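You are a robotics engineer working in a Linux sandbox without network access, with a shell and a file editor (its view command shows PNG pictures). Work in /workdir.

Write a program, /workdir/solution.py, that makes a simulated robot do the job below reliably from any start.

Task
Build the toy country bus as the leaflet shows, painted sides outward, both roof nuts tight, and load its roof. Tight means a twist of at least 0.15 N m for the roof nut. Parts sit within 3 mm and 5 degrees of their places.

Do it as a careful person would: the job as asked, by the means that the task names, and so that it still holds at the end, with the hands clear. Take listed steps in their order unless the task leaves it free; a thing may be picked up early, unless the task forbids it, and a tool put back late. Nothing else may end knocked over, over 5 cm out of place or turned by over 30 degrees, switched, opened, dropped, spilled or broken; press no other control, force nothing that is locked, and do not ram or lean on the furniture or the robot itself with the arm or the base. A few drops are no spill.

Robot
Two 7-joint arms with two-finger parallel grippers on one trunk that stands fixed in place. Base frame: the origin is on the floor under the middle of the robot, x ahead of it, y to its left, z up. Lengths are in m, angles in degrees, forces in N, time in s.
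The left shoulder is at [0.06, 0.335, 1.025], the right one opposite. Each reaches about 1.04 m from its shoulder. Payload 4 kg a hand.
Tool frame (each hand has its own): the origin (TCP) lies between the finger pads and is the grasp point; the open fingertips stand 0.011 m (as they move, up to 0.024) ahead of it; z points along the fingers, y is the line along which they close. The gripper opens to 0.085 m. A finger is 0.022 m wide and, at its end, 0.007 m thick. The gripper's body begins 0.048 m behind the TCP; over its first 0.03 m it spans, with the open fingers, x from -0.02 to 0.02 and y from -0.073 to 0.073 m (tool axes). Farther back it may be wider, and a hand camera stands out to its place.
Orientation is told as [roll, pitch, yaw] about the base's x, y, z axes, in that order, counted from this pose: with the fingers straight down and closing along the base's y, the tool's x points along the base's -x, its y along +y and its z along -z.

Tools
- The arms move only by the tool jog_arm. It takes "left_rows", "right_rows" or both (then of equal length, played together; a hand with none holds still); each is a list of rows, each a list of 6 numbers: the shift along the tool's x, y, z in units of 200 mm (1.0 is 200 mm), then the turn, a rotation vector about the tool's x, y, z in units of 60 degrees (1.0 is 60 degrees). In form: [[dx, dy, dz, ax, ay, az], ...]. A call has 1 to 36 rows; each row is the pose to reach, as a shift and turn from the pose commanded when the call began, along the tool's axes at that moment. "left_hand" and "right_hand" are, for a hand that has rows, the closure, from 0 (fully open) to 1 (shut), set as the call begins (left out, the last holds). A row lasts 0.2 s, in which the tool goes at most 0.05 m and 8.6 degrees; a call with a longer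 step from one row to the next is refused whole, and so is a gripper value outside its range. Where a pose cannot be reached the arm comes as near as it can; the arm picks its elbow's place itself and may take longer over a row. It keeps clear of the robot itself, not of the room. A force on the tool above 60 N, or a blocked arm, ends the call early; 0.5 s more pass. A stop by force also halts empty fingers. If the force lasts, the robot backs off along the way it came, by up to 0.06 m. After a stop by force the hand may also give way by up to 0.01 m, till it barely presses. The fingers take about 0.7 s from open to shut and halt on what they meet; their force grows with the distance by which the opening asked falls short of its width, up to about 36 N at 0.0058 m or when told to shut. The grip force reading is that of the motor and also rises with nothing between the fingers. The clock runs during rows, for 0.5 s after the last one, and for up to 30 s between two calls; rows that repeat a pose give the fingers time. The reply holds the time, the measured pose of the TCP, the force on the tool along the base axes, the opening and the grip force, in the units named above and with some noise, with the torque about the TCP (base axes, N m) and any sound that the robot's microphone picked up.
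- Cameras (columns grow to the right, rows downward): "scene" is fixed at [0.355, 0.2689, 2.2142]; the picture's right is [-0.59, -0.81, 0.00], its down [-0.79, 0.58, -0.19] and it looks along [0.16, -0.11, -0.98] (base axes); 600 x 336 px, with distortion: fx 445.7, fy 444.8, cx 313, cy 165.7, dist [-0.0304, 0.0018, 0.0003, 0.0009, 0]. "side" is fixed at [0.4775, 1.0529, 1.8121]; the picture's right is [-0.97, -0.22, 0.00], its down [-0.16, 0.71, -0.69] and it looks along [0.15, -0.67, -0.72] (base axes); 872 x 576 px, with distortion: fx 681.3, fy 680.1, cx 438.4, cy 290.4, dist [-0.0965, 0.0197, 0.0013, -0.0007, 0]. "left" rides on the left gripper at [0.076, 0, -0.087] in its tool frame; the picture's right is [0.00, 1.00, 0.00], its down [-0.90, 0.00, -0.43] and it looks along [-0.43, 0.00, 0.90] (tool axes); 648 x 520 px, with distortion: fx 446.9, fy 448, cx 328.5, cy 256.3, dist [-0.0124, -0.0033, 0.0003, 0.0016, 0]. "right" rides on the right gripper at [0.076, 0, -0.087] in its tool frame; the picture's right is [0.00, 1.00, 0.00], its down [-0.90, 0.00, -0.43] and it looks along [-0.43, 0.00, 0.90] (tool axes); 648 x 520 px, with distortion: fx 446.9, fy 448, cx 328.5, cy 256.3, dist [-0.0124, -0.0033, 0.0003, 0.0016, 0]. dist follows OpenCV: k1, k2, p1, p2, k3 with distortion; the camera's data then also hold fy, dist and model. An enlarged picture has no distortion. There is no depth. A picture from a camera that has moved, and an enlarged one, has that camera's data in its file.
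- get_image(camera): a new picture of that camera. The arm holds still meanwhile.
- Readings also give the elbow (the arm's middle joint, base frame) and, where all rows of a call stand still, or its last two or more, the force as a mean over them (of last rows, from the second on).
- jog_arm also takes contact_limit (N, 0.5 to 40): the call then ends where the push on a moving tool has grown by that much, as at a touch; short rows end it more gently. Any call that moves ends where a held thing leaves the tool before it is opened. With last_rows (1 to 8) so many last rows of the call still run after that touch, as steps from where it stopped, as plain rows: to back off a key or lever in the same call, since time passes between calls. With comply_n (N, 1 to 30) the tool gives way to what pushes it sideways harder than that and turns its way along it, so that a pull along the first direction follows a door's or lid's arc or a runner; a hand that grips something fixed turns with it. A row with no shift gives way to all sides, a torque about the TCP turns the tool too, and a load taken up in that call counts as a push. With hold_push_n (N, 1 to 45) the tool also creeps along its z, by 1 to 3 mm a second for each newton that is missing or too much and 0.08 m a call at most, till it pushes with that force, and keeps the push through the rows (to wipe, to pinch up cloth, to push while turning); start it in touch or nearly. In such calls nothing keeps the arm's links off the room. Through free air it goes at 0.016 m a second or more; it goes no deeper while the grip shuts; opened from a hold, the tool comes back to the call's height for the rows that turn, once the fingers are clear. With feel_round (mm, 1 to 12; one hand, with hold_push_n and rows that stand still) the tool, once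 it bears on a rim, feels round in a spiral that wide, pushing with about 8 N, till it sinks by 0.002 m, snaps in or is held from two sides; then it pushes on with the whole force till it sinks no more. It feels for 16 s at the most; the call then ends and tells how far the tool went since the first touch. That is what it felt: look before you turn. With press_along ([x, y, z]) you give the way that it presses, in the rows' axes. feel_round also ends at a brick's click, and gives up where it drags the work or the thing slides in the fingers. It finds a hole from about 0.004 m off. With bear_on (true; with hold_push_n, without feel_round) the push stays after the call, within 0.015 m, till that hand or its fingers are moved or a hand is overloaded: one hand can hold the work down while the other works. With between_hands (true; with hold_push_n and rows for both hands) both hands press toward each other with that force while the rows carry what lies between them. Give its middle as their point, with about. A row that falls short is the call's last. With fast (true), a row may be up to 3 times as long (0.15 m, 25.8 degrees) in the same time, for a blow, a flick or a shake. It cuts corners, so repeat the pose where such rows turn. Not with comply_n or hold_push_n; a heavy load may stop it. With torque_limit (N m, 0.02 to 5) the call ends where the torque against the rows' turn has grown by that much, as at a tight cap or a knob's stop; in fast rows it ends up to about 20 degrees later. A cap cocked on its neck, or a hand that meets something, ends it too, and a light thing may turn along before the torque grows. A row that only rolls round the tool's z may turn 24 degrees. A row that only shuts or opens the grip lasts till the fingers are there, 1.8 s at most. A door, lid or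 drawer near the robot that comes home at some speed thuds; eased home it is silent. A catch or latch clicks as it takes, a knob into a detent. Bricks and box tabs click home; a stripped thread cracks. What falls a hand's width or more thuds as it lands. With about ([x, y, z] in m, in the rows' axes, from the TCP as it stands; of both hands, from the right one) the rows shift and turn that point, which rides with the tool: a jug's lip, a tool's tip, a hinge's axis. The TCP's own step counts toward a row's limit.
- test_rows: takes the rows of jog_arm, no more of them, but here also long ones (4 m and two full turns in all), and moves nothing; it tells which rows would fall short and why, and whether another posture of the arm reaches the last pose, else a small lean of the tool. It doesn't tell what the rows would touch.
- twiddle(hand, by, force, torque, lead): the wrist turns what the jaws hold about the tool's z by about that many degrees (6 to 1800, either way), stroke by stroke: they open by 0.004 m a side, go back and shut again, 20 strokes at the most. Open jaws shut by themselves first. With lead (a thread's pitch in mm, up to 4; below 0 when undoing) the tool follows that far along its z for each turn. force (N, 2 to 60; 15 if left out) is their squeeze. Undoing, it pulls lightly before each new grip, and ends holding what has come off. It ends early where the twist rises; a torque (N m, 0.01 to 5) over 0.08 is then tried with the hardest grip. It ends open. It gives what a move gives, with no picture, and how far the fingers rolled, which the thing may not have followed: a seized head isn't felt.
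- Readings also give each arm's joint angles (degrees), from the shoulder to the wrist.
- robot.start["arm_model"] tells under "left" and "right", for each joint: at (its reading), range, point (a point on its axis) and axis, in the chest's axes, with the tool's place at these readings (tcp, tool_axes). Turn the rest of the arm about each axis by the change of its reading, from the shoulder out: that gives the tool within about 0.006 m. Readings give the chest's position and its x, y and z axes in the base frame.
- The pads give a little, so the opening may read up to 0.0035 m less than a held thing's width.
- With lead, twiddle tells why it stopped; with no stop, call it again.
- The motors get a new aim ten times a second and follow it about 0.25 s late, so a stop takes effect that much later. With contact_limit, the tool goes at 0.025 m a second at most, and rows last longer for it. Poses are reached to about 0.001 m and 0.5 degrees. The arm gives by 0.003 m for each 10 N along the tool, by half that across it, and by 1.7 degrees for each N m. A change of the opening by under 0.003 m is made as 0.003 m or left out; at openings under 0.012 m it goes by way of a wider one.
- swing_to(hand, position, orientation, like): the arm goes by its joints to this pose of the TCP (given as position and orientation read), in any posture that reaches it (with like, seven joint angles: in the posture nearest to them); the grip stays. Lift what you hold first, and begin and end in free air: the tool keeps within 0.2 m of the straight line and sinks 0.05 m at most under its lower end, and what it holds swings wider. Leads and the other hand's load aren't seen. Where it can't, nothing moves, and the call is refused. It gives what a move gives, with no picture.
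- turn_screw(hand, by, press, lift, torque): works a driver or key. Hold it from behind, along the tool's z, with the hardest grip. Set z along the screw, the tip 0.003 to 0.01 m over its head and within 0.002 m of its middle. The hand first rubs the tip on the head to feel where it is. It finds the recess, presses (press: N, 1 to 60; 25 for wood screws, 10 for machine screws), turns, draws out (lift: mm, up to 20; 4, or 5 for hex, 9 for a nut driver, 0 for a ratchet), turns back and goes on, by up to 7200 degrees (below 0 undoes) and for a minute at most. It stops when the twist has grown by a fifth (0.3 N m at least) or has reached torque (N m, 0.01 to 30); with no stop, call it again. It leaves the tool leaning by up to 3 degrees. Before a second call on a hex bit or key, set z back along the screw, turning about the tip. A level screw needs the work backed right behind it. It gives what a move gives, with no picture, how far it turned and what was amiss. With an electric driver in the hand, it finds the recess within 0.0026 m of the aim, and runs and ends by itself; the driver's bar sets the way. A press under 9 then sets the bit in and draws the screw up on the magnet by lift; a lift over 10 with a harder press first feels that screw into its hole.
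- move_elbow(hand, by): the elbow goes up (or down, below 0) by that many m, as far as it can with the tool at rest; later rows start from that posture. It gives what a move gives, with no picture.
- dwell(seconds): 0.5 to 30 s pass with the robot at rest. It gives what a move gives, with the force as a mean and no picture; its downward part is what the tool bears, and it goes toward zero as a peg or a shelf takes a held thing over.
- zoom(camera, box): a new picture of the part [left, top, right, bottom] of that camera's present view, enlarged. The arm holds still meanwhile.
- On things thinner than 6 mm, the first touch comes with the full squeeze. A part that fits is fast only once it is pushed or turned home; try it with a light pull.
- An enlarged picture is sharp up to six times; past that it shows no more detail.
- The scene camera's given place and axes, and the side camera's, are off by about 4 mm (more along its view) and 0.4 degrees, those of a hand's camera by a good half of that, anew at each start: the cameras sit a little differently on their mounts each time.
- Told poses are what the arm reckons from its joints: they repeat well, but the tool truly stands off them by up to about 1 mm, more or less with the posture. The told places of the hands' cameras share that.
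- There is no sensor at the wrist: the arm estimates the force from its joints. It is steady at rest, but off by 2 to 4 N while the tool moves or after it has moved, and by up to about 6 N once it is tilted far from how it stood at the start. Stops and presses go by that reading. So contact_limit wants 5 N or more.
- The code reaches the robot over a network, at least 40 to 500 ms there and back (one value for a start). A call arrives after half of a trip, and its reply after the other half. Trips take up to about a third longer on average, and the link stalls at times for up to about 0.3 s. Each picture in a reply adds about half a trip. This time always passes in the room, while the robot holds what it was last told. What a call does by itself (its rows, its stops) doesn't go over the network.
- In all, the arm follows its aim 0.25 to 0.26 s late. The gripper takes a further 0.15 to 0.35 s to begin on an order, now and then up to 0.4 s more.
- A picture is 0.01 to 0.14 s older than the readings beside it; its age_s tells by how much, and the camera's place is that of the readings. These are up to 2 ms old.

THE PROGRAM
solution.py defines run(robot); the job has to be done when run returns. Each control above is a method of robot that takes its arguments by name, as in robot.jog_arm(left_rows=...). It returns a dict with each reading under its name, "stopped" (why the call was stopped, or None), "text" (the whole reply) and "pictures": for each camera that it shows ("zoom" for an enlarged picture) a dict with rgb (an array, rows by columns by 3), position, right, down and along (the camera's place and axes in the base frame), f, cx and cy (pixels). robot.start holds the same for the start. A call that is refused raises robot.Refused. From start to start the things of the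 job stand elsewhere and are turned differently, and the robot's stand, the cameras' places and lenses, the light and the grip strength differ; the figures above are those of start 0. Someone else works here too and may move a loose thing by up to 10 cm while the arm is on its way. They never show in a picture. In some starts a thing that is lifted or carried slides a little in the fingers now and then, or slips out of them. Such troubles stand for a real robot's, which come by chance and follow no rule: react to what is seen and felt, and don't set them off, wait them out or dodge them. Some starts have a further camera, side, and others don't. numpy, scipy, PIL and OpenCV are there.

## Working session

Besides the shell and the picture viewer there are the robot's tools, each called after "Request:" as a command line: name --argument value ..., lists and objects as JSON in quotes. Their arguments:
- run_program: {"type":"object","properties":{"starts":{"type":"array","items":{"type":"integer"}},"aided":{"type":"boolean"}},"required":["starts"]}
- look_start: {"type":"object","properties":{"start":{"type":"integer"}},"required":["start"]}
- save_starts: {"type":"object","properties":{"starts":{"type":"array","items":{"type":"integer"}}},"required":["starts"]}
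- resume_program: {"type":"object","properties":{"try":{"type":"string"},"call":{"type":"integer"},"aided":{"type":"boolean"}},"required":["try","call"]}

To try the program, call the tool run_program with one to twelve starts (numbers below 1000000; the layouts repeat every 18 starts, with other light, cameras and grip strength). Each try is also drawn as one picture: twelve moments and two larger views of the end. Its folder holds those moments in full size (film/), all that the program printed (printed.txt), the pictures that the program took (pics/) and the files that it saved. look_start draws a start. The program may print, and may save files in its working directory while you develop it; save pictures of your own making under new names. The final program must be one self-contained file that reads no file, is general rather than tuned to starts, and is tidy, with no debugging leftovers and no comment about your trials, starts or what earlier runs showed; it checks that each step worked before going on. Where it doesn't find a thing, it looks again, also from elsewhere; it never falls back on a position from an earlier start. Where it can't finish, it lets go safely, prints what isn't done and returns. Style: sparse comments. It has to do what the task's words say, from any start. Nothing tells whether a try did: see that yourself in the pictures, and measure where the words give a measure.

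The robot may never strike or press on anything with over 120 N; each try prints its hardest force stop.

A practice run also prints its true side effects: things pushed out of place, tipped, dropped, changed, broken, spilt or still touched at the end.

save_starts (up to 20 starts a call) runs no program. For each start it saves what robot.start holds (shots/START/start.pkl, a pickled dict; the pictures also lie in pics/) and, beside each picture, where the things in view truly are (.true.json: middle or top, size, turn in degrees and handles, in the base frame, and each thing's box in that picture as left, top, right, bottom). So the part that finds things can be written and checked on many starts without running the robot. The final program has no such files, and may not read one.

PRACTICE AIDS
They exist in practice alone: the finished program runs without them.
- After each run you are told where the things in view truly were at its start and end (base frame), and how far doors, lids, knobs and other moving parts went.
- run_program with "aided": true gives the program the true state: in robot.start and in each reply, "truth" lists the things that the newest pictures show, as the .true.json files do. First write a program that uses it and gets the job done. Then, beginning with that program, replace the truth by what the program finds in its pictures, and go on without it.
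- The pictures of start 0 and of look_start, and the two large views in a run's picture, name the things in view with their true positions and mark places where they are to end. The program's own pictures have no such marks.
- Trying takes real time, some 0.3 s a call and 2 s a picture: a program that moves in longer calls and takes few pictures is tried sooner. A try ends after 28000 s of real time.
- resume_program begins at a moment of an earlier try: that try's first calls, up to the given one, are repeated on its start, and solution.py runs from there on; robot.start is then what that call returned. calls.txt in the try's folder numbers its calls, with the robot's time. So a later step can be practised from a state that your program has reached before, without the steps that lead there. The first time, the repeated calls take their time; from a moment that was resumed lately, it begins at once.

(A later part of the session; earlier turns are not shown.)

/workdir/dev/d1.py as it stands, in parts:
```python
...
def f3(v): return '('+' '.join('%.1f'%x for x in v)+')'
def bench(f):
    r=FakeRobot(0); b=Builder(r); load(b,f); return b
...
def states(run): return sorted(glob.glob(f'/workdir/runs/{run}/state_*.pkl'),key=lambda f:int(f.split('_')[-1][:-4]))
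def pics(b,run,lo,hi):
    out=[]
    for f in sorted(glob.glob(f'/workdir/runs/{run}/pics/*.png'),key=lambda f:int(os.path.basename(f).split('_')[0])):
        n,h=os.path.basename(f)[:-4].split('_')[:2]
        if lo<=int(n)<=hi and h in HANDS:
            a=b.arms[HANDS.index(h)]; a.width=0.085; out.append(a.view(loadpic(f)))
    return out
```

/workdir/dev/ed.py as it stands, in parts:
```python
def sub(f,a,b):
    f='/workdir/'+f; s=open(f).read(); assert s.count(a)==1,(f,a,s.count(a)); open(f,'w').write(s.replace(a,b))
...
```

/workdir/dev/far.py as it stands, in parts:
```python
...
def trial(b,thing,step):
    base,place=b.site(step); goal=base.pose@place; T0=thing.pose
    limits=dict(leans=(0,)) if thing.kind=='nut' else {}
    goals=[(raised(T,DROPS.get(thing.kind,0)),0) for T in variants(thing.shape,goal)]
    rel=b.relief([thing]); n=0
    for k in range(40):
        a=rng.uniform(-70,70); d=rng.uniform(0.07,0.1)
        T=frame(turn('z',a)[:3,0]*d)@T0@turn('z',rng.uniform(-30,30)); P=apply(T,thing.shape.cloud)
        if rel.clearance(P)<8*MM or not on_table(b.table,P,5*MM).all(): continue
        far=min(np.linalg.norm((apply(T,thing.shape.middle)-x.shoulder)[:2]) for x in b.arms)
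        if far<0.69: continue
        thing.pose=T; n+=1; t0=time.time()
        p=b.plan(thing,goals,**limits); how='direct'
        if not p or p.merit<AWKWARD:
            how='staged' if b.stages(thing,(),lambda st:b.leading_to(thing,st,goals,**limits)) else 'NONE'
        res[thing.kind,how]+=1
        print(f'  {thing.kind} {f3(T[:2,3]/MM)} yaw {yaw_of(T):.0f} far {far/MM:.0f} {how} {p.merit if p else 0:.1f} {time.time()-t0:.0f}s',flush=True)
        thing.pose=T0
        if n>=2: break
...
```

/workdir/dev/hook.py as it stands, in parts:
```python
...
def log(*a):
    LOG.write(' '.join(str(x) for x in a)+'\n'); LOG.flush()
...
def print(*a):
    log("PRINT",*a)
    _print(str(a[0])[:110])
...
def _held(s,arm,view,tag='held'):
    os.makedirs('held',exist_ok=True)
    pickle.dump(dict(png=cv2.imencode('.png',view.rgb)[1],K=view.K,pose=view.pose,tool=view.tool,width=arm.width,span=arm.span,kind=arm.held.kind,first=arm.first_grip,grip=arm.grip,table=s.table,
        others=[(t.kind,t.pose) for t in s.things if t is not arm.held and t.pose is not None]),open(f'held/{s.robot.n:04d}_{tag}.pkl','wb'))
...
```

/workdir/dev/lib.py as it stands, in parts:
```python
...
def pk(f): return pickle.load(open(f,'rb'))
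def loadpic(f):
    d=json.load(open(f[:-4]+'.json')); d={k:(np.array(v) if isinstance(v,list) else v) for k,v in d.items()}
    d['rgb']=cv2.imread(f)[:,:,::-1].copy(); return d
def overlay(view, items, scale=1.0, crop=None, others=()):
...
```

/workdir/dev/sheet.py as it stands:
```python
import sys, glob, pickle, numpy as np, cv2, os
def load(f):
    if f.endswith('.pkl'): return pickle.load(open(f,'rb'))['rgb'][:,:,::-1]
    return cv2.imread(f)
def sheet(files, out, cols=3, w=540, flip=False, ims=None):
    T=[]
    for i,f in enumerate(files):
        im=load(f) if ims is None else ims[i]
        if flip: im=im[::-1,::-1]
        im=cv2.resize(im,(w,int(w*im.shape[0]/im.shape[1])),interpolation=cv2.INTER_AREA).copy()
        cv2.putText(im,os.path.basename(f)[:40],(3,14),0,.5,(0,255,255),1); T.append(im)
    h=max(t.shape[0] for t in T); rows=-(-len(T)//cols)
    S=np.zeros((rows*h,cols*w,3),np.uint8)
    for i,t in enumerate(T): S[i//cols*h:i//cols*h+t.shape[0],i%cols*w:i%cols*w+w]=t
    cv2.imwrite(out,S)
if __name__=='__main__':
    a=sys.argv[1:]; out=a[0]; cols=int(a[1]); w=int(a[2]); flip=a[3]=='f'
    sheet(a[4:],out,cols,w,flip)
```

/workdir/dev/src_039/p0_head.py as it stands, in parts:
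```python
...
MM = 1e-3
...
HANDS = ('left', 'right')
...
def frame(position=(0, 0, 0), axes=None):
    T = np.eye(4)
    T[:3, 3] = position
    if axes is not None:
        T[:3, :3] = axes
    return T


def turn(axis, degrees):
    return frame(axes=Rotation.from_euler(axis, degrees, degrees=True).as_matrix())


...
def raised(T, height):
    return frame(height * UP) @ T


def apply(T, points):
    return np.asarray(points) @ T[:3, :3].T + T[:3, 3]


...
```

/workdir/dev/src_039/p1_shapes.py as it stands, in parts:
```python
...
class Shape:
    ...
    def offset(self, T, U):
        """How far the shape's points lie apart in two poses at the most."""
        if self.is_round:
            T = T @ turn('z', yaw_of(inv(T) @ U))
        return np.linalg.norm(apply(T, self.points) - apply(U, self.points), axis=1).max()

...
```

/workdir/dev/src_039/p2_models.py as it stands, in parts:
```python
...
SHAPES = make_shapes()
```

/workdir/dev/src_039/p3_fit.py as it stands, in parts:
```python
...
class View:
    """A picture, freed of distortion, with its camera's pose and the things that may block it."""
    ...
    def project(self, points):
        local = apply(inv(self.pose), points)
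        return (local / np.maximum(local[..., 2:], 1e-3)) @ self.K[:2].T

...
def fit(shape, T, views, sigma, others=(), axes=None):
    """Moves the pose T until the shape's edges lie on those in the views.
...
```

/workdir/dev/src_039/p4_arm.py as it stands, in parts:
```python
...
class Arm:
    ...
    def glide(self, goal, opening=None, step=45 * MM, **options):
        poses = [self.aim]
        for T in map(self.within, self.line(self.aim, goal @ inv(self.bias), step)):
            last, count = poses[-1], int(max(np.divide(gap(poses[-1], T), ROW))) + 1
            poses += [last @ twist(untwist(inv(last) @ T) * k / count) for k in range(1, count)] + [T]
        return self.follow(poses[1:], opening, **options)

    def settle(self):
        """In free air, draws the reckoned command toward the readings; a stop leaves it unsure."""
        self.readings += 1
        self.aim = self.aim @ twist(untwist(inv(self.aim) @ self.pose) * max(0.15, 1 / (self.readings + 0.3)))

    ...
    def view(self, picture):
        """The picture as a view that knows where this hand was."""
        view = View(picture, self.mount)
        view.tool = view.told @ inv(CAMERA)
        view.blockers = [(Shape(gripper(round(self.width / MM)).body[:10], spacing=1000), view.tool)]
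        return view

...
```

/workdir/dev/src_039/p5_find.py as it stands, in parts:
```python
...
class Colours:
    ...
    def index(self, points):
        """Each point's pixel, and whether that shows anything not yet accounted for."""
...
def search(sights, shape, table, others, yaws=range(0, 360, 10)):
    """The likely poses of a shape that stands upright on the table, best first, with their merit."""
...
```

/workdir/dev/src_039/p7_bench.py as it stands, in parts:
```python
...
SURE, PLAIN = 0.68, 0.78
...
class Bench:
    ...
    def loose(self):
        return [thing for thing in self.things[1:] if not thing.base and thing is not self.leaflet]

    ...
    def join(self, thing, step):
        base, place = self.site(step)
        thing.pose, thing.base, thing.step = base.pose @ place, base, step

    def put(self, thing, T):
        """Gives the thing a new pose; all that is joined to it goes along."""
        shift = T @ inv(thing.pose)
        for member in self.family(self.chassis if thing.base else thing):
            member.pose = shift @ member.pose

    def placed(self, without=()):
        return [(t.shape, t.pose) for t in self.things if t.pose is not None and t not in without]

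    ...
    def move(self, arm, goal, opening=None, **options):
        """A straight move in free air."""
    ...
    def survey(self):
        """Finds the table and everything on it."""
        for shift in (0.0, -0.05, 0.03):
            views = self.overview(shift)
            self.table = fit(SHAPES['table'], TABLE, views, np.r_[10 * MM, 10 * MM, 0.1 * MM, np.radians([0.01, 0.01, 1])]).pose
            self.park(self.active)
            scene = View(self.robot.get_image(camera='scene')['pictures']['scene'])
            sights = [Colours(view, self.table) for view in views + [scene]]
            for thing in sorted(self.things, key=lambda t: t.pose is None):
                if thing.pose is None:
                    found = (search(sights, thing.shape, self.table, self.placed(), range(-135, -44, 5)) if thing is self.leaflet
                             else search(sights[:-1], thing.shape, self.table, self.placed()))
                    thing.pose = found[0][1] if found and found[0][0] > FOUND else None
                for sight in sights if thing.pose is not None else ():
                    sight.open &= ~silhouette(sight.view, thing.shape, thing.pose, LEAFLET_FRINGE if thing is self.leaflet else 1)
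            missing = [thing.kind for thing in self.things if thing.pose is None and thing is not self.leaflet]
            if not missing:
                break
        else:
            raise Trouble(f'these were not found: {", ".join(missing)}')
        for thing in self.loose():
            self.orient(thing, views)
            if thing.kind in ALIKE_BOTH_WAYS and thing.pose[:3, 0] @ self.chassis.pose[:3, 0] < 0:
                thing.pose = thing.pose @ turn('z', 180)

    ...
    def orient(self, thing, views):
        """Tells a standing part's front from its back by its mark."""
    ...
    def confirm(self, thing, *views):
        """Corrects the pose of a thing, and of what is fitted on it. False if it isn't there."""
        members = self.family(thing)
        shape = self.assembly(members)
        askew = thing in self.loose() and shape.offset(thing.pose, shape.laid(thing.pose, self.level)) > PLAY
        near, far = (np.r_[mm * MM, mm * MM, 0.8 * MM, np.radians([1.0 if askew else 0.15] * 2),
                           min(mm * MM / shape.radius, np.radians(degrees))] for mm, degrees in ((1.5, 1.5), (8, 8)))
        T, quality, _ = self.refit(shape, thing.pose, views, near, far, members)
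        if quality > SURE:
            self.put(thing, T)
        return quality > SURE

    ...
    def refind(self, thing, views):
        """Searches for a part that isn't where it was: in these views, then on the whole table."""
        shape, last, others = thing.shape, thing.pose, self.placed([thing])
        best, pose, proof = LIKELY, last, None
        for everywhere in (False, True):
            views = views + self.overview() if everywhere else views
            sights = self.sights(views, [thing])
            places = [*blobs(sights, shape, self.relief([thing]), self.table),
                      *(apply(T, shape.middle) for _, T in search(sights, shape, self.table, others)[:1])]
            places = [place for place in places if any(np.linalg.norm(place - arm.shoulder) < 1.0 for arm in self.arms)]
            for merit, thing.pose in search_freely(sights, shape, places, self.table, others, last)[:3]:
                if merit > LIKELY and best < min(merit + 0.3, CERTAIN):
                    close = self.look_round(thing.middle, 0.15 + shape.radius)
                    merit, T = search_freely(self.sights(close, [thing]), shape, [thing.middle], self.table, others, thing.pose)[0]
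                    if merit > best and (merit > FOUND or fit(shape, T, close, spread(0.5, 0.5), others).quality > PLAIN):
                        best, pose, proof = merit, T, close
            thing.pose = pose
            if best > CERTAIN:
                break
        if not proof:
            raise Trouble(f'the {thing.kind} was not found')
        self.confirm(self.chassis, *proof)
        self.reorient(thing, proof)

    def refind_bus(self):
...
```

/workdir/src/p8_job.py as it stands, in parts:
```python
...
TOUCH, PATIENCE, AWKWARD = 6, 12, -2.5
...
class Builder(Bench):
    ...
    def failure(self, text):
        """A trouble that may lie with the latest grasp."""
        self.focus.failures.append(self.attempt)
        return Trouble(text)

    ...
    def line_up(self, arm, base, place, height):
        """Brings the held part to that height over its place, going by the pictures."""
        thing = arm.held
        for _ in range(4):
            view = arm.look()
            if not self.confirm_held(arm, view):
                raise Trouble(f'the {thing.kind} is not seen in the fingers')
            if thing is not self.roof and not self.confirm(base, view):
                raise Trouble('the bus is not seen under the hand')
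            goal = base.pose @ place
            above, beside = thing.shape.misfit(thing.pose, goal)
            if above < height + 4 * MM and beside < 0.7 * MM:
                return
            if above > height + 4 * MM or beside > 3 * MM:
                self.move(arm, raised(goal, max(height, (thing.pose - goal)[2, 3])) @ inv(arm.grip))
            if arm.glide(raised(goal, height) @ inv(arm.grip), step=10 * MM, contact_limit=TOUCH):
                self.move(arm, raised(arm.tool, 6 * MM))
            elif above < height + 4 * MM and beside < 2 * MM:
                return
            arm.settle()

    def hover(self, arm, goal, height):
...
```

View /tmp/s.png

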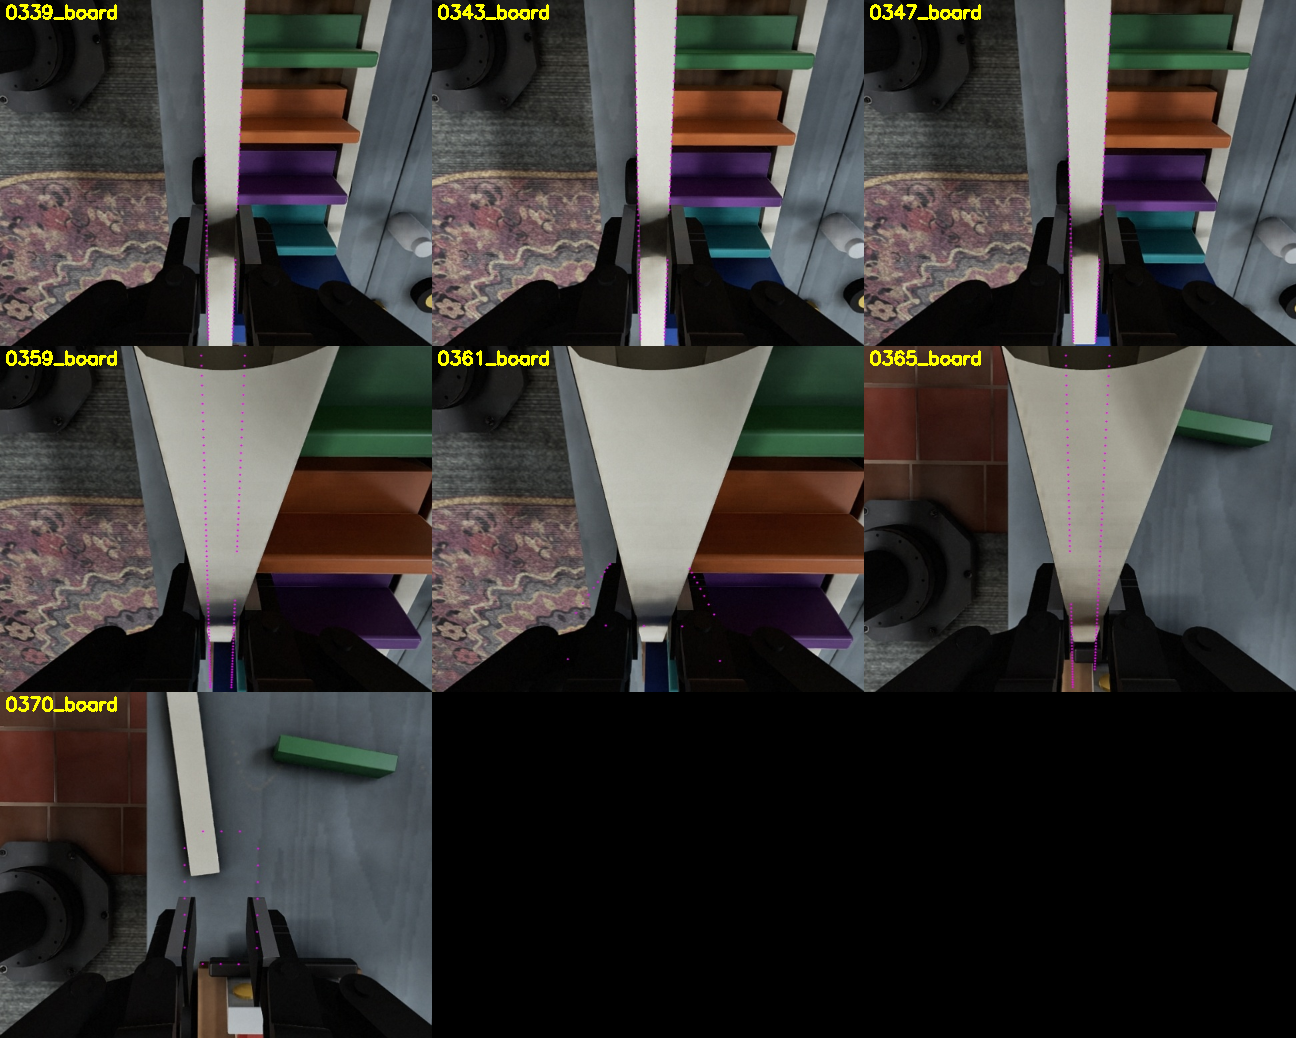

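```bash
cd /workdir/dev; export OMP_NUM_THREADS=1; cat > t2.py <<'E'
from d1 import *
import lib
R='/workdir/runs/041_start512/'
ims=[]
for n in (335,347):
    d=pk(R+f'held/{n:04d}_held.pkl'); v=View.__new__(View); v.rgb=cv2.imdecode(d['png'],1); v.K=d['K']; v.pose=d['pose']; v.size=np.array(v.rgb.shape[1::-1]); v.tone=v.rgb.astype(np.float32)+40; v.blockers=[]
    T=d['tool']@d['grip']; print(n,'ends',v.project(apply(T,[(93.5*MM,0,22*MM),(-93.5*MM,0,22*MM)])).round(0), f3(T[:3,3]/MM))
    o=dict(d['others']); print(f3(o['windscreen'][:3,3]/MM),f3(o['tailboard'][:3,3]/MM), f3(o['chassis'][:3,3]/MM))
    im=lib.overlay(v,[(SHAPES[k],U) for k,U in d['others'] if k in('tailboard','windscreen','green seat','teal seat')],1.0); ims.append(im)
cv2.imwrite('/tmp/s.png',np.vstack([np.hstack(ims),np.hstack([cv2.imread(R+'fits/0322_chassis.jpg'),cv2.imread(R+'fits/0320_chassis.jpg') if os.path.exists(R+'fits/0320_chassis.jpg') else ims[0]*0])]))
E
python3 t2.py; ls ../runs/041_start512/fits | grep -E "^03[0-3]"; grep -n " take " ../runs/041_start512/log.txt | cut -c1-160 | sed -n 8,24p
```

```text
335 ends [[ 330.  557.]
 [ 335. -103.]] (574.3 -43.8 881.4)
(619.2 59.4 790.1) (619.7 -147.6 790.1) (619.4 -25.1 790.1)
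347 ends [[ 330.  556.]
 [ 336. -104.]] (574.6 -45.5 876.1)
(619.0 58.7 790.1) (619.3 -148.2 790.0) (619.1 -25.8 790.0)
0305_board.jpg
0305_chassis.jpg
0308_board.jpg
0308_chassis.jpg
0310_board.jpg
0310_chassis.jpg
0319_board.jpg
0319_chassis.jpg
0322_board.jpg
0322_chassis.jpg
0327_board.jpg
0335_board.jpg
0335_chassis.jpg
0339_board.jpg
0339_chassis.jpg
145: #160 t286 take bonnet m3.4 left w56 o68 at (0.0 0.0 31.5) yaw 275>275 lean (-4.9 -0.6) ease 50 85 from (721.1 204.2) to (665.1 184.2)
149: #172 t303 take green seat m2.6 left w74 o85 at (5.0 0.0 38.5) yaw 97>97 lean (-0.0 -0.0) ease 43 57 from (576.7 -102.4) to (676.1 111.2)
170: #197 t342 take orange seat m3.8 right w8 o20 at (9.0 -2.5 56.5) yaw 189>187 lean (1.6 -9.9) ease 176 24 from (605.5 -227.3) to (682.2 69.8)
189: #219 t378 take purple seat m3.8 right w8 o20 at (9.0 -2.5 56.5) yaw 178>188 lean (-0.4 -10.0) ease 186 44 from (625.8 -169.0) to (686.8 25.3)
208: #241 t414 take teal seat m1.5 left w74 o85 at (10.0 0.0 43.5) yaw 86>98 lean (-29.9 2.2) ease 17 74 from (576.0 -286.6) to (692.2 -16.5)
231: #263 t452 take sack m4.0 right w34 o46 at (0.0 0.0 32.5) yaw 87>97 lean (-0.0 -0.0) ease 54 140 from (705.7 -155.9) to (613.7 -280.4)
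237: #279 t480 take orange seat m3.9 left w8 o20 at (9.0 0.0 47.5) yaw 187>180 lean (0.0 0.1) ease 31 45 from (682.7 69.7) to (615.4 -26.9)
241: #292 t504 take board m2.3 left w12 o24 at (-5.0 0.0 35.5) yaw 275>90 lean (5.0 0.5) ease 106 12 from (566.8 319.6) to (663.8 -44.1)
260: #322 t549 take board m2.8 left w12 o24 at (5.0 0.0 35.5) yaw 275>270 lean (0.0 -0.0) ease 146 24 from (627.6 439.5) to (574.5 -44.2)
349: #389 t689 take board m-3.1 left w22 o34 at (5.0 22.5 11.0) yaw 278>150 lean (-24.8 -3.4) ease 143 75 from (544.0 286.2) to (609.2 485.2) up (-0.00 1.00 -0.
361: #405 t749 take board m-0.8 left w12 o24 at (83.0 0.0 31.0) yaw 240>90 lean (52.1 -29.7) ease 87 158 from (608.0 485.1) to (603.7 475.6) up (1.00 -0.00 -0.0
411: #445 t848 take board m-1.7 left w12 o24 at (-7.5 0.0 -9.5) yaw 90>120 lean (30.0 -0.1) ease 142 93 from (603.7 474.4) to (598.2 485.1) up (-0.00 0.00 -1.00
417: #460 t899 take board m-0.9 left w12 o24 at (-85.0 0.0 26.0) yaw 120>120 lean (25.9 15.1) ease 54 74 from (597.7 486.6) to (603.7 475.6) up (-1.00 0.00 0.00
432: #483 t937 take board m2.8 left w12 o24 at (5.0 0.0 35.5) yaw 120>90 lean (0.0 -0.0) ease 160 72 from (603.4 475.3) to (572.4 -45.1)
471: #524 t1021 take roof m3.4 left w6 o18 at (-0.3 -52.6 36.5) yaw 276>270 lean (0.1 0.1) ease 18 25 from (814.9 411.9) to (618.7 -37.5)
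491: #547 t1060 take nut m1.6 right w25 o37 at (0.0 0.0 26.5) yaw 60>120 lean (0.0 -0.0) ease 20 10 from (763.9 -286.4) to (618.4 59.1)
520: #580 t1306 take nut m2.3 right w25 o37 at (0.0 0.0 26.5) yaw 58>121 lean (-0.0 -0.0) ease 54 97 from (698.0 -386.1) to (620.5 -151.5)
```

View /tmp/s.png

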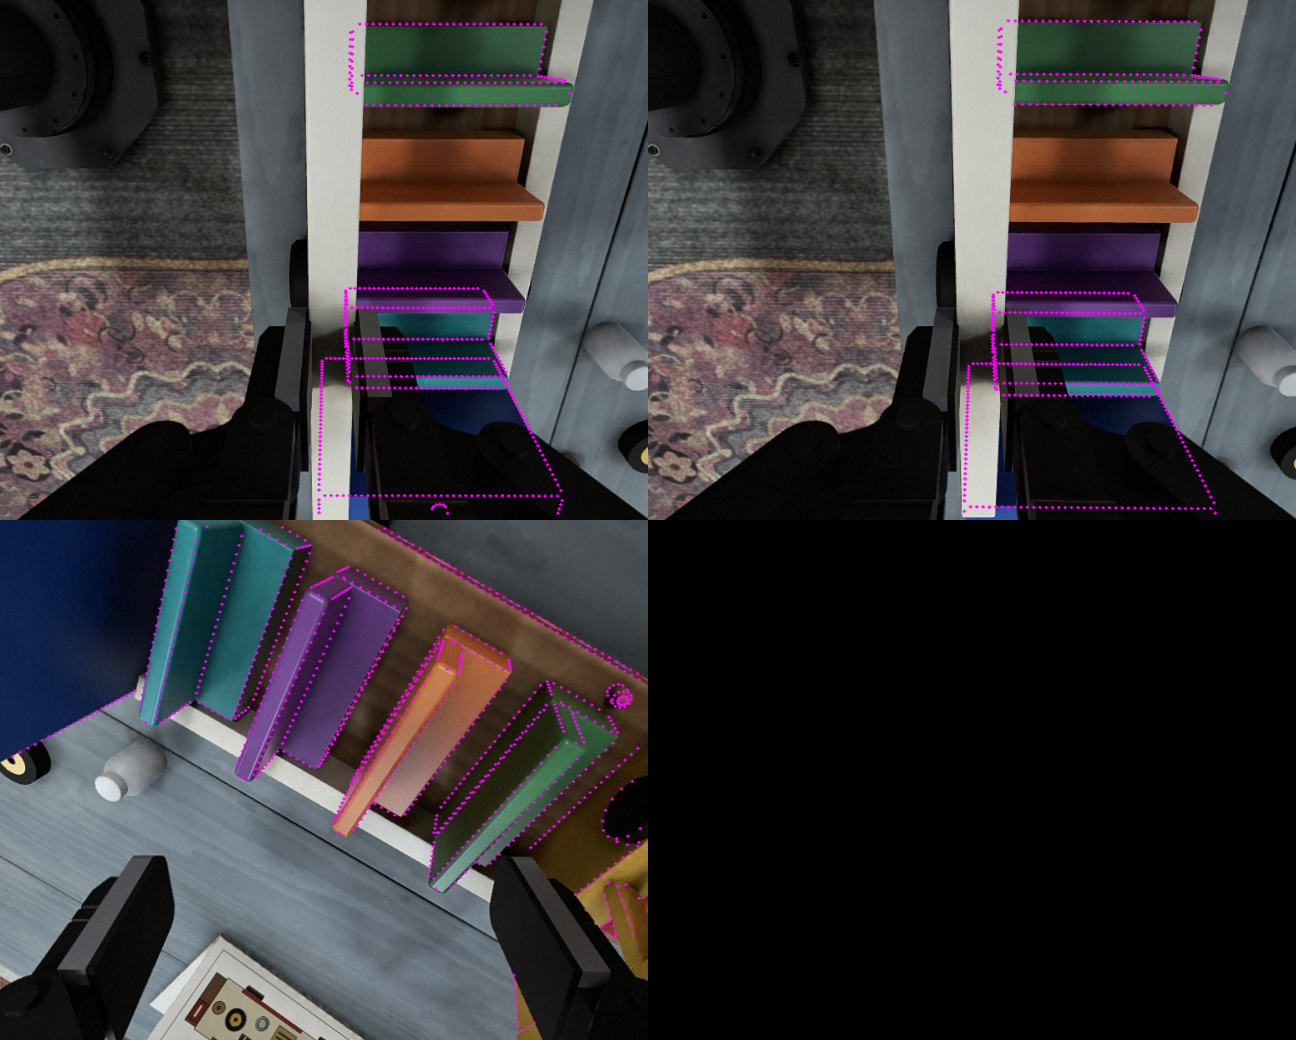

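```bash
cd /workdir/runs; python3 - <<'E'
import re,glob,numpy as np,collections
H=[];blocked=[];nb=0
for f in sorted(glob.glob('0[234]*_start*/log.txt')):
    if int(f[:3])<24: continue
    txt=open(f).read()
    for s in re.split(r'\n #\d+ t\d+ take ',txt)[1:]:
        kind=s.split(' m')[0]
        m=re.search(r'held q(\S+) \((\S+) (\S+) (\S+)\)\((\S+) (\S+) (\S+)\)',s.split('\n==')[0])
        if m and float(m[1])>0.8 and kind!='board':
            v=list(map(float,m.groups()[1:])); H.append((np.hypot(v[0],v[1]),v[2],np.linalg.norm(v[3:]),kind,f[:12]))
        lu=[float(x) for x in re.findall(r'misfit line_up \((\S+)',s.split('\n==')[0])]
        if kind=='board' and lu:
            nb+=1
        t=re.findall(r'misfit line_up \((\S+) (\S+)\)\n[^\n]*TOUCH[^\n]*\n[^\n]*held[^\n]*\n(?:[^\n]*fit[^\n]*\n)?\s+misfit line_up \((\S+)',s.split('\n==')[0])
        if t: blocked.append((f[:12],kind,lu))
h=np.array([x[0] for x in H]); print(len(h),[(c,int((h>c).sum())) for c in (1,1.5,2,2.5,3,4,6)])
for x in sorted(H,reverse=True)[:22]: print('%.1f dz %.1f rot %.1f %s %s'%x)
print(nb,'boards'); [print(b) for b in blocked]
E
```

```text
819 [(1, 34), (1.5, 10), (2, 2), (2.5, 0), (3, 0), (4, 0), (6, 0)]
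2.2 dz 4.4 rot 0.6 churn 040_start508
2.0 dz -0.1 rot 0.3 wheel 039_start506
1.9 dz -9.1 rot 2.1 windscreen 028_start328
1.7 dz -0.5 rot 0.3 crest 037_start414
1.6 dz 0.0 rot 0.1 wheel 037_start421
1.6 dz -0.4 rot 0.1 windscreen 024_start200
1.6 dz -0.1 rot 0.0 wheel 024_start213
1.6 dz -0.6 rot 0.3 oranges 039_start505
1.5 dz -0.4 rot 0.3 purple seat 026_start323
1.5 dz -0.4 rot 0.2 orange seat 041_start512
1.5 dz 0.0 rot 0.2 crest 039_start506
1.4 dz 0.8 rot 0.1 sack 034_start330
1.4 dz -0.0 rot 0.1 purple seat 041_start511
1.4 dz 0.0 rot 0.3 grille 034_start330
1.3 dz 0.0 rot 0.1 orange seat 034_start333
1.3 dz -0.1 rot 0.1 purple seat 041_start513
1.3 dz 0.8 rot 0.0 churn 024_start213
1.3 dz 0.7 rot 0.3 wheel 040_start508
1.3 dz 0.7 rot 0.3 crest 039_start509
1.2 dz 6.8 rot 2.2 roof 024_start204
1.2 dz -0.1 rot 0.2 grille 035_start402
1.2 dz 0.7 rot 0.1 churn 037_start421
82 boards
('026_start322', 'windscreen', [43.7, 47.1, 12.2])
('028_start325', 'board', [90.7, 39.5, 40.4, 33.8, 11.2, 19.8, 24.9, 32.9, 9.3, 9.5])
('037_start416', 'windscreen', [43.3, 47.5, 11.2])
('037_start418', 'teal seat', [23.3, 34.3, 22.2, 31.7, 27.1, 20.8, 27.3, 14.2, 16.9, 14.0, 17.0, 3.7, 12.6, 12.5])
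('041_start512', 'board', [91.5, 93.8, 92.2, 95.3])
```

```bash
cd /workdir/dev; export OMP_NUM_THREADS=1; cat > t2.py <<'E'
from d1 import *
import lib
R='/workdir/runs/041_start512/'
d=pk(R+f'held/0347_held.pkl'); v=View.__new__(View); v.rgb=cv2.imdecode(d['png'],1); v.K=d['K']; v.pose=d['pose']; v.size=np.array(v.rgb.shape[1::-1])+14; v.tone=v.rgb.astype(np.float32)+40; v.blockers=[]
T=d['tool']@d['grip']; m=frame(apply(T,SHAPES['board'].middle)); T=frame((0.0001,0,0.0007))@m@turn('x',6.4)@inv(m)@T
print(v.project(apply(T,[(93.5*MM,0,22*MM),(-93.5*MM,0,22*MM),(91.5*MM,0,22*MM)])).round(1)); print(v.rgb[505:520,330,0])
F=fit(SHAPES['board'],T,[v],np.r_[0.3*MM,4*MM,2*MM,np.radians([2,.3,.3])]); print(F.quality,f3((F.pose-T)[:3,3]/MM),v.project(apply(F.pose,[(93.5*MM,0,22*MM)])))
ims=[cv2.imread(R+'fits/0327_board.jpg'),lib.overlay(v,[(SHAPES['board'],T)])]
cv2.imwrite('/tmp/s.png',np.vstack([np.hstack(ims),np.hstack([cv2.resize(i[400:520,250:412],(648,480),interpolation=cv2.INTER_CUBIC) for i in ims])]))
E
python3 t2.py; grep -n "fit board" ../runs/041_start512/log.txt | head -12 | cut -c1-120
```

```text
[[ 330.2  529.9]
 [ 337.2 -110.2]
 [ 330.2  527.1]]
[214 214 214 213 215 215 213 214 215 214 216 218 117  50  44]
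0.9626478800442334 (-0.1 0.1 -0.2) [[330.0207544  529.07216005]]
128:   #131 fit board q1.00 (0.5 -0.8 0.3)(-0.0 0.0 -0.0) e143
130:   #138 fit board held q0.98 (0.0 0.0 0.2)(0.1 0.0 -0.1) e97
132:   #143 fit board q1.00 (-1.4 -0.1 -0.1)(-0.0 -0.0 -0.0) e143
136:   #147 fit board q0.99 (0.8 -0.0 0.2)(0.0 0.0 -0.1) e134
142:   #155 fit board held q0.98 (0.1 0.0 0.3)(0.1 0.0 0.1) e96
144:   #160 fit board q1.00 (-0.8 -0.1 -0.1)(0.0 -0.0 -0.2) e134
242:   #296 fit board q1.00 (-0.1 0.1 -0.1)(0.0 0.0 0.0) e149
244:   #305 fit board held q0.98 (-0.0 0.0 0.0)(-0.1 -0.0 -0.1) e103
247:   #308 fit board held q0.97 (0.0 -0.0 -0.3)(0.0 0.0 -0.1) e103
250:   #310 fit board held q0.97 (0.0 -0.0 -0.3)(0.0 0.0 -0.1) e103
254:   #319 fit board q1.00 (0.3 0.5 -0.2)(0.0 0.0 -0.1) e152
257:   #322 fit board q0.99 (0.1 0.3 -0.3)(0.1 0.2 -0.0) e95
```

View /tmp/s.png

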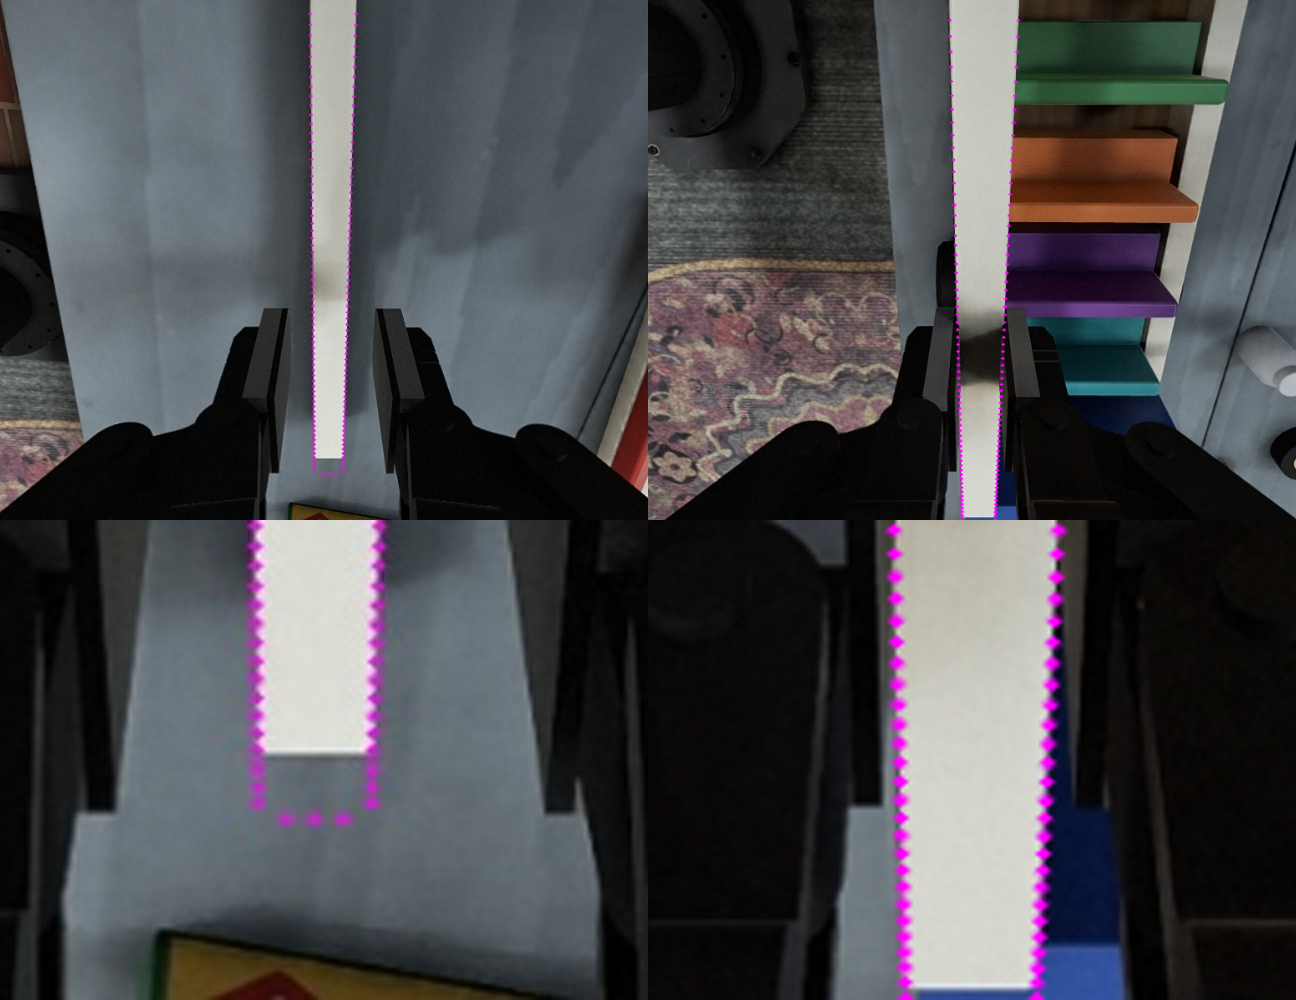

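```bash
cd /workdir/runs/041_start512; sed -n 126,145p log.txt | cut -c1-170; grep "search board" log.txt | head -2; python3 - <<'E'
import cv2,numpy as np
ims=[cv2.imread(f'fits/{n:04d}_board.jpg') for n in (147,160)]
cv2.imwrite('/tmp/s.png',np.hstack(ims))
E
```

```text
== #127 t234 cpu84 green seat
 #127 t234 take board m4.0 left w12 o24 at (0.0 0.0 28.5) yaw 269>275 lean (0.0 -0.0) ease 50 114 from (593.4 40.5) to (567.3 319.7)
   #131 fit board q1.00 (0.5 -0.8 0.3)(-0.0 0.0 -0.0) e143
   #135 gripped 12.0 (-0.6 0.0 -0.1)(0.0 0.1 0.0)
   #138 fit board held q0.98 (0.0 0.0 0.2)(0.1 0.0 -0.1) e97
   #140 jog_arm | stopped in row 4 (left hand): TOUCH [[-0.3, 0.9, 1.9]]
   #143 fit board q1.00 (-1.4 -0.1 -0.1)(-0.0 -0.0 -0.0) e143
 #143 t260 take board m2.8 left w12 o20 at (7.5 0.0 33.5) yaw 267>275 lean (24.9 -1.3) ease 28 110 from (631.0 58.3) to (627.6 439.6)
     #145 J left [46, 72, 40, 33, -15, 92, -114] elbow [0.34, 0.04, 1.15] [0.63, 0.04, 0.82] [0, 25, -93]
     #146 J left [46, 73, 39, 34, -15, 90, -114] elbow [0.34, 0.04, 1.14] [0.63, 0.04, 0.8] [0, 25, -93]
   #147 fit board q0.99 (0.8 -0.0 0.2)(0.0 0.0 -0.1) e134
     #148 J left [46, 72, 39, 38, -15, 86, -113] elbow [0.34, 0.04, 1.15] [0.63, 0.05, 0.79] [0, 25, -93]
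     #149 J left [46, 73, 39, 38, -15, 86, -113] elbow [0.34, 0.04, 1.15] [0.63, 0.05, 0.79] [0, 25, -93]
     #150 J left [46, 74, 39, 38, -15, 85, -114] elbow [0.34, 0.04, 1.14] [0.63, 0.05, 0.77] [0, 25, -93]
     #151 J left [46, 74, 39, 38, -15, 85, -114] elbow [0.35, 0.04, 1.14] [0.63, 0.05, 0.77] [0, 25, -93]
   #151 gripped 12.0 (0.1 0.0 1.1)(0.0 -0.0 0.0)
   #155 fit board held q0.98 (0.1 0.0 0.3)(0.1 0.0 0.1) e96
   #157 jog_arm | stopped in row 5 (left hand): TOUCH [[-0.8, 1.1, 1.4]]
   #160 fit board q1.00 (-0.8 -0.1 -0.1)(0.0 -0.0 -0.2) e134
 #160 t286 take bonnet m3.4 left w56 o68 at (0.0 0.0 31.5) yaw 275>275 lean (-4.9 -0.6) ease 50 85 from (721.1 204.2) to (665.1 184.2)
  search board 2.20(593.4 40.5)-91 2.20(631.8 67.1)-93 2.19(593.5 40.6)-91
  search board 2.15(631.0 58.3)-93 2.08(631.3 57.9)-93 1.92(632.9 90.8)-93
```

View /tmp/s.png

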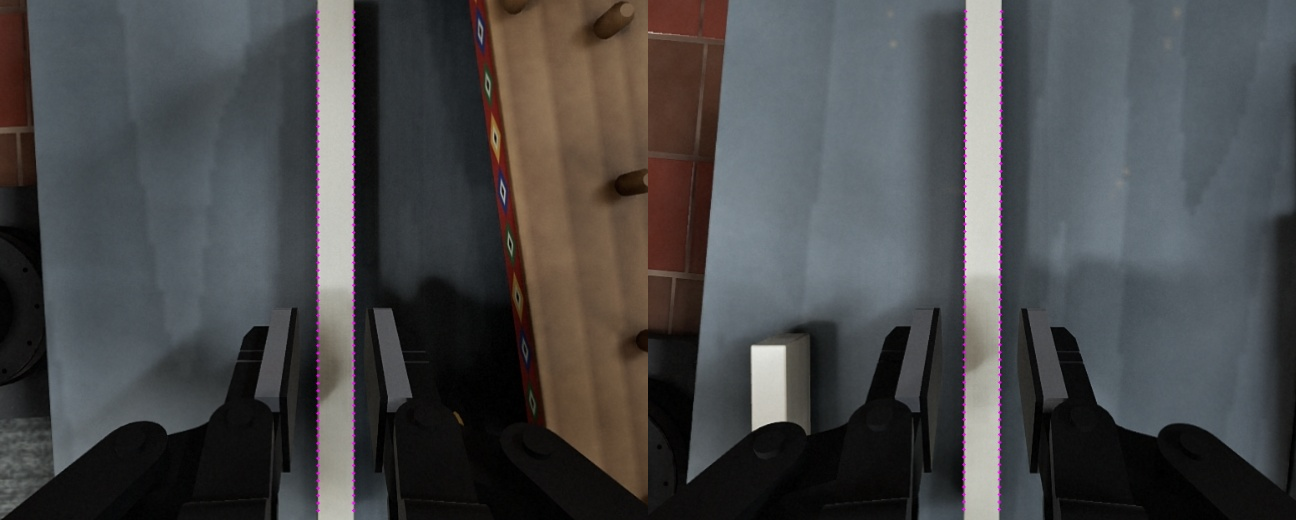

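```bash
cd /workdir/dev; python3 - <<'E'
from ed import *
s=open('/workdir/src/p3_fit.py').read()
s=s.rstrip('\n')+'''


def fit_ends(shape, T, views, sigma, others):
    """Long edges fit anywhere along a slender shape, so this tries it at several places along its x."""
    shifts = np.arange(-24, 25, 6)
    fits = [fit(shape, T @ frame((x * MM, 0, 0)), views, sigma, others) for x in shifts]
    gains = [found.extent * (found.quality - 0.6 - 0.02 * (x != 0)) - 0.05 * abs(x) for found, x in zip(fits, shifts)]
    return fits[np.argmax(gains)].pose
'''
open('/workdir/src/p3_fit.py','w').write(s)
sub('src/p7_bench.py','''        if quality > SURE:
            self.put(thing, T)
''','''        if quality > SURE:
            self.put(thing, fit_ends(shape, T, views, near, self.placed(members)) if thing.kind == 'board' else T)
''')
sub('src/p7_bench.py','''        for thing in self.loose():
            self.orient(thing, views)
''','''        for thing in self.loose():
            self.confirm(thing, *views)
            self.orient(thing, views)
''')
sub('src/p7_bench.py','''        self.confirm(self.chassis, *proof)
''','''        self.confirm(self.chassis, *proof)
        self.confirm(thing, *proof)
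''')
sub('src/p8_job.py','''            if arm.glide(raised(goal, height) @ inv(arm.grip), step=10 * MM, contact_limit=TOUCH):
                self.move(arm, raised(arm.tool, 6 * MM))
            elif above < height + 4 * MM and beside < 2 * MM:
                return
            arm.settle()
''','''            if blocked := arm.glide(raised(goal, height) @ inv(arm.grip), step=10 * MM, contact_limit=TOUCH):
                self.move(arm, raised(arm.tool, 6 * MM))
            elif above < height + 4 * MM and beside < 2 * MM:
                return
            arm.settle()
        if blocked and thing.kind == 'board' and above > height + 10 * MM:
            raise self.failure('the board catches on its way down')
''')
E
cat > t3.py <<'E'
# survey poses before/after confirm, against the truth
from d1 import *
import re
for run in sys.argv[1:]:
    s=int(run.split('start')[1]); st=states(run)[0]; b=bench(st); n=b.robot.n
    files=sorted(glob.glob(f'/workdir/runs/{run}/pics/*.png'),key=lambda f:int(os.path.basename(f).split('_')[0]))
    files=[f for f in files if os.path.basename(f)[:3]!='000']; k=[i for i,f in enumerate(files) if 'scene' in f][0]
    views=[]
    for f in files[:k]:
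        a=b.arms[HANDS.index(os.path.basename(f)[:-4].split('_')[1])]; a.width=0.085; views.append(a.view(loadpic(f)))
    out=[]; t0=time.time()
    for t in b.loose():
        T=t.pose; ok=b.confirm(t,*views); d=t.shape.offset(T,t.pose)/MM
        if d>1.5 or not ok or t.kind=='board': out.append(f'{t.kind}{"" if ok else " NOT"} {d:.1f} {f3(T[:2,3]/MM)}>{f3(t.pose[:2,3]/MM)}')
    print(run,len(views),f'{time.time()-t0:.0f}s',' | '.join(out),flush=True)
E
export OMP_NUM_THREADS=1 OPENBLAS_NUM_THREADS=1; cd /workdir/runs; A=$(ls -d 041_start* 034_start* 020_start*); B=$(ls -d 039_start* 028_start* 026_start*); cd ../dev; (timeout 560 python3 t3.py $A > /tmp/a.txt 2>&1 & timeout 560 python3 t3.py $B > /tmp/b.txt 2>&1; wait); cat /tmp/a.txt /tmp/b.txt | cut -c1-260
```

```text
020_start104 8 12s board 0.3 (630.4 79.8)>(630.4 79.9) | board 0.4 (584.0 39.1)>(584.0 38.9)
020_start113 8 11s board 0.1 (571.6 60.8)>(571.6 60.7) | board 0.5 (644.5 56.5)>(644.7 56.7)
020_start117 8 11s board 0.6 (623.9 50.3)>(624.1 50.6) | board 0.1 (564.9 60.0)>(565.0 60.0)
020_start119 8 11s board 0.0 (597.6 54.6)>(597.6 54.6) | board 0.5 (549.6 118.8)>(549.7 118.4)
020_start120 8 11s board 1.1 (637.3 61.2)>(637.4 61.1) | board 0.3 (576.1 84.7)>(576.2 84.6)
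020_start124 8 11s board 0.2 (628.2 65.8)>(628.3 65.9) | board 0.3 (579.3 98.4)>(579.3 98.4)
034_start330 8 11s board 1.1 (632.2 60.2)>(632.0 60.7) | board 0.4 (559.1 76.8)>(559.0 76.9)
034_start331 8 12s board 1.2 (631.8 55.9)>(631.5 54.8) | board 0.1 (581.9 43.7)>(581.9 43.8)
034_start332 8 12s board 1.0 (631.8 67.3)>(632.3 67.3) | board 0.5 (593.7 40.5)>(593.8 40.5)
034_start333 8 12s board 0.0 (565.3 61.1)>(565.3 61.1) | board 0.1 (624.5 52.2)>(624.5 52.2)
034_start334 8 12s board 0.1 (566.7 46.6)>(566.7 46.6) | board 1.0 (622.4 33.5)>(622.2 32.5)
034_start335 8 12s board 0.2 (598.8 52.5)>(598.8 52.3) | board 0.0 (550.7 118.0)>(550.7 118.0)
041_start510 8 11s board 0.3 (630.3 60.6)>(630.3 60.8) | board 0.1 (557.4 76.4)>(557.4 76.4)
041_start511 8 12s board 0.1 (631.0 53.9)>(631.0 54.0) | board 0.3 (581.2 44.5)>(581.2 44.7)
041_start512 8 12s roof 1.9 (814.9 411.9)>(815.0 412.3) | board 2.2 (593.4 40.5)>(593.2 38.4) | board 8.7 (631.0 58.3)>(631.5 66.9)
041_start513 8 11s board 1.1 (624.3 52.5)>(624.0 52.9) | board 0.3 (565.4 62.1)>(565.4 62.2)
041_start514 8 11s board 0.1 (565.8 46.6)>(565.8 46.6) | board 0.7 (621.3 33.4)>(621.6 33.6)
041_start515 8 11s purple seat 3.1 (597.1 -176.0)>(597.6 -174.7) | board 0.1 (597.8 52.8)>(597.8 52.8) | board 0.2 (549.7 119.1)>(549.7 119.1)
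026_start318 8 11s board 0.2 (575.9 84.3)>(575.9 84.3) | board 0.4 (636.7 61.3)>(636.9 61.2)
026_start319 8 12s board 0.2 (550.4 64.9)>(550.4 64.9) | board 0.2 (668.8 108.8)>(668.8 109.0)
026_start320 8 12s purple seat 1.5 (616.8 -163.5)>(615.8 -163.6) | board 0.6 (631.2 80.5)>(631.0 80.4) | board 1.0 (585.3 39.8)>(584.5 39.6)
026_start321 8 11s board 0.1 (562.5 20.8)>(562.5 20.8) | board 0.2 (648.5 75.2)>(648.5 75.3)
026_start322 8 11s bonnet NOT 0.0 (602.1 250.4)>(602.1 250.4) | board 0.4 (628.4 65.7)>(628.5 65.8) | board 0.1 (579.4 98.4)>(579.4 98.4)
026_start323 8 11s board 1.9 (618.9 31.7)>(619.7 31.9) | board 0.4 (564.7 59.6)>(564.8 59.7)
028_start324 8 11s board 0.6 (577.6 141.4)>(577.7 141.6) | board 0.4 (614.6 69.0)>(614.7 69.2)
028_start325 8 12s board 0.2 (554.7 44.0)>(554.7 44.1) | board 2.0 (626.3 40.6)>(626.4 42.6)
028_start326 8 11s board 0.1 (574.3 65.1)>(574.4 65.1) | board 0.1 (610.7 67.2)>(610.7 67.2)
028_start327 8 11s board 0.3 (620.3 27.9)>(620.3 27.7) | board 0.4 (569.5 38.9)>(569.4 39.1)
028_start328 8 12s board 0.5 (574.3 59.2)>(574.2 58.8) | board 0.2 (612.3 58.8)>(612.3 59.0) | crest 1.8 (597.3 261.1)>(597.6 260.2)
028_start329 8 12s board 0.0 (572.2 58.9)>(572.2 58.9) | board 0.2 (645.0 54.3)>(645.0 54.3)
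039_start504 8 11s board 0.0 (612.9 70.7)>(612.9 70.7) | board 0.3 (576.8 141.6)>(576.8 141.7)
039_start505 8 12s board 0.6 (555.2 43.0)>(555.2 43.5) | board 0.6 (626.9 41.7)>(627.1 42.1)
039_start506 8 11s board 0.2 (575.7 62.3)>(575.7 62.5) | board 0.3 (612.2 66.5)>(612.1 66.5)
039_start507 8 12s board 0.4 (620.1 27.7)>(620.0 27.9) | board 0.4 (569.2 38.8)>(569.2 39.0)
039_start508 8 11s board 0.3 (576.5 60.5)>(576.6 60.2) | board 0.6 (615.0 60.0)>(614.7 60.1)
039_start509 8 11s board 1.1 (573.4 59.6)>(573.7 59.4) | board 2.7 (646.2 55.3)>(647.5 54.9)
```

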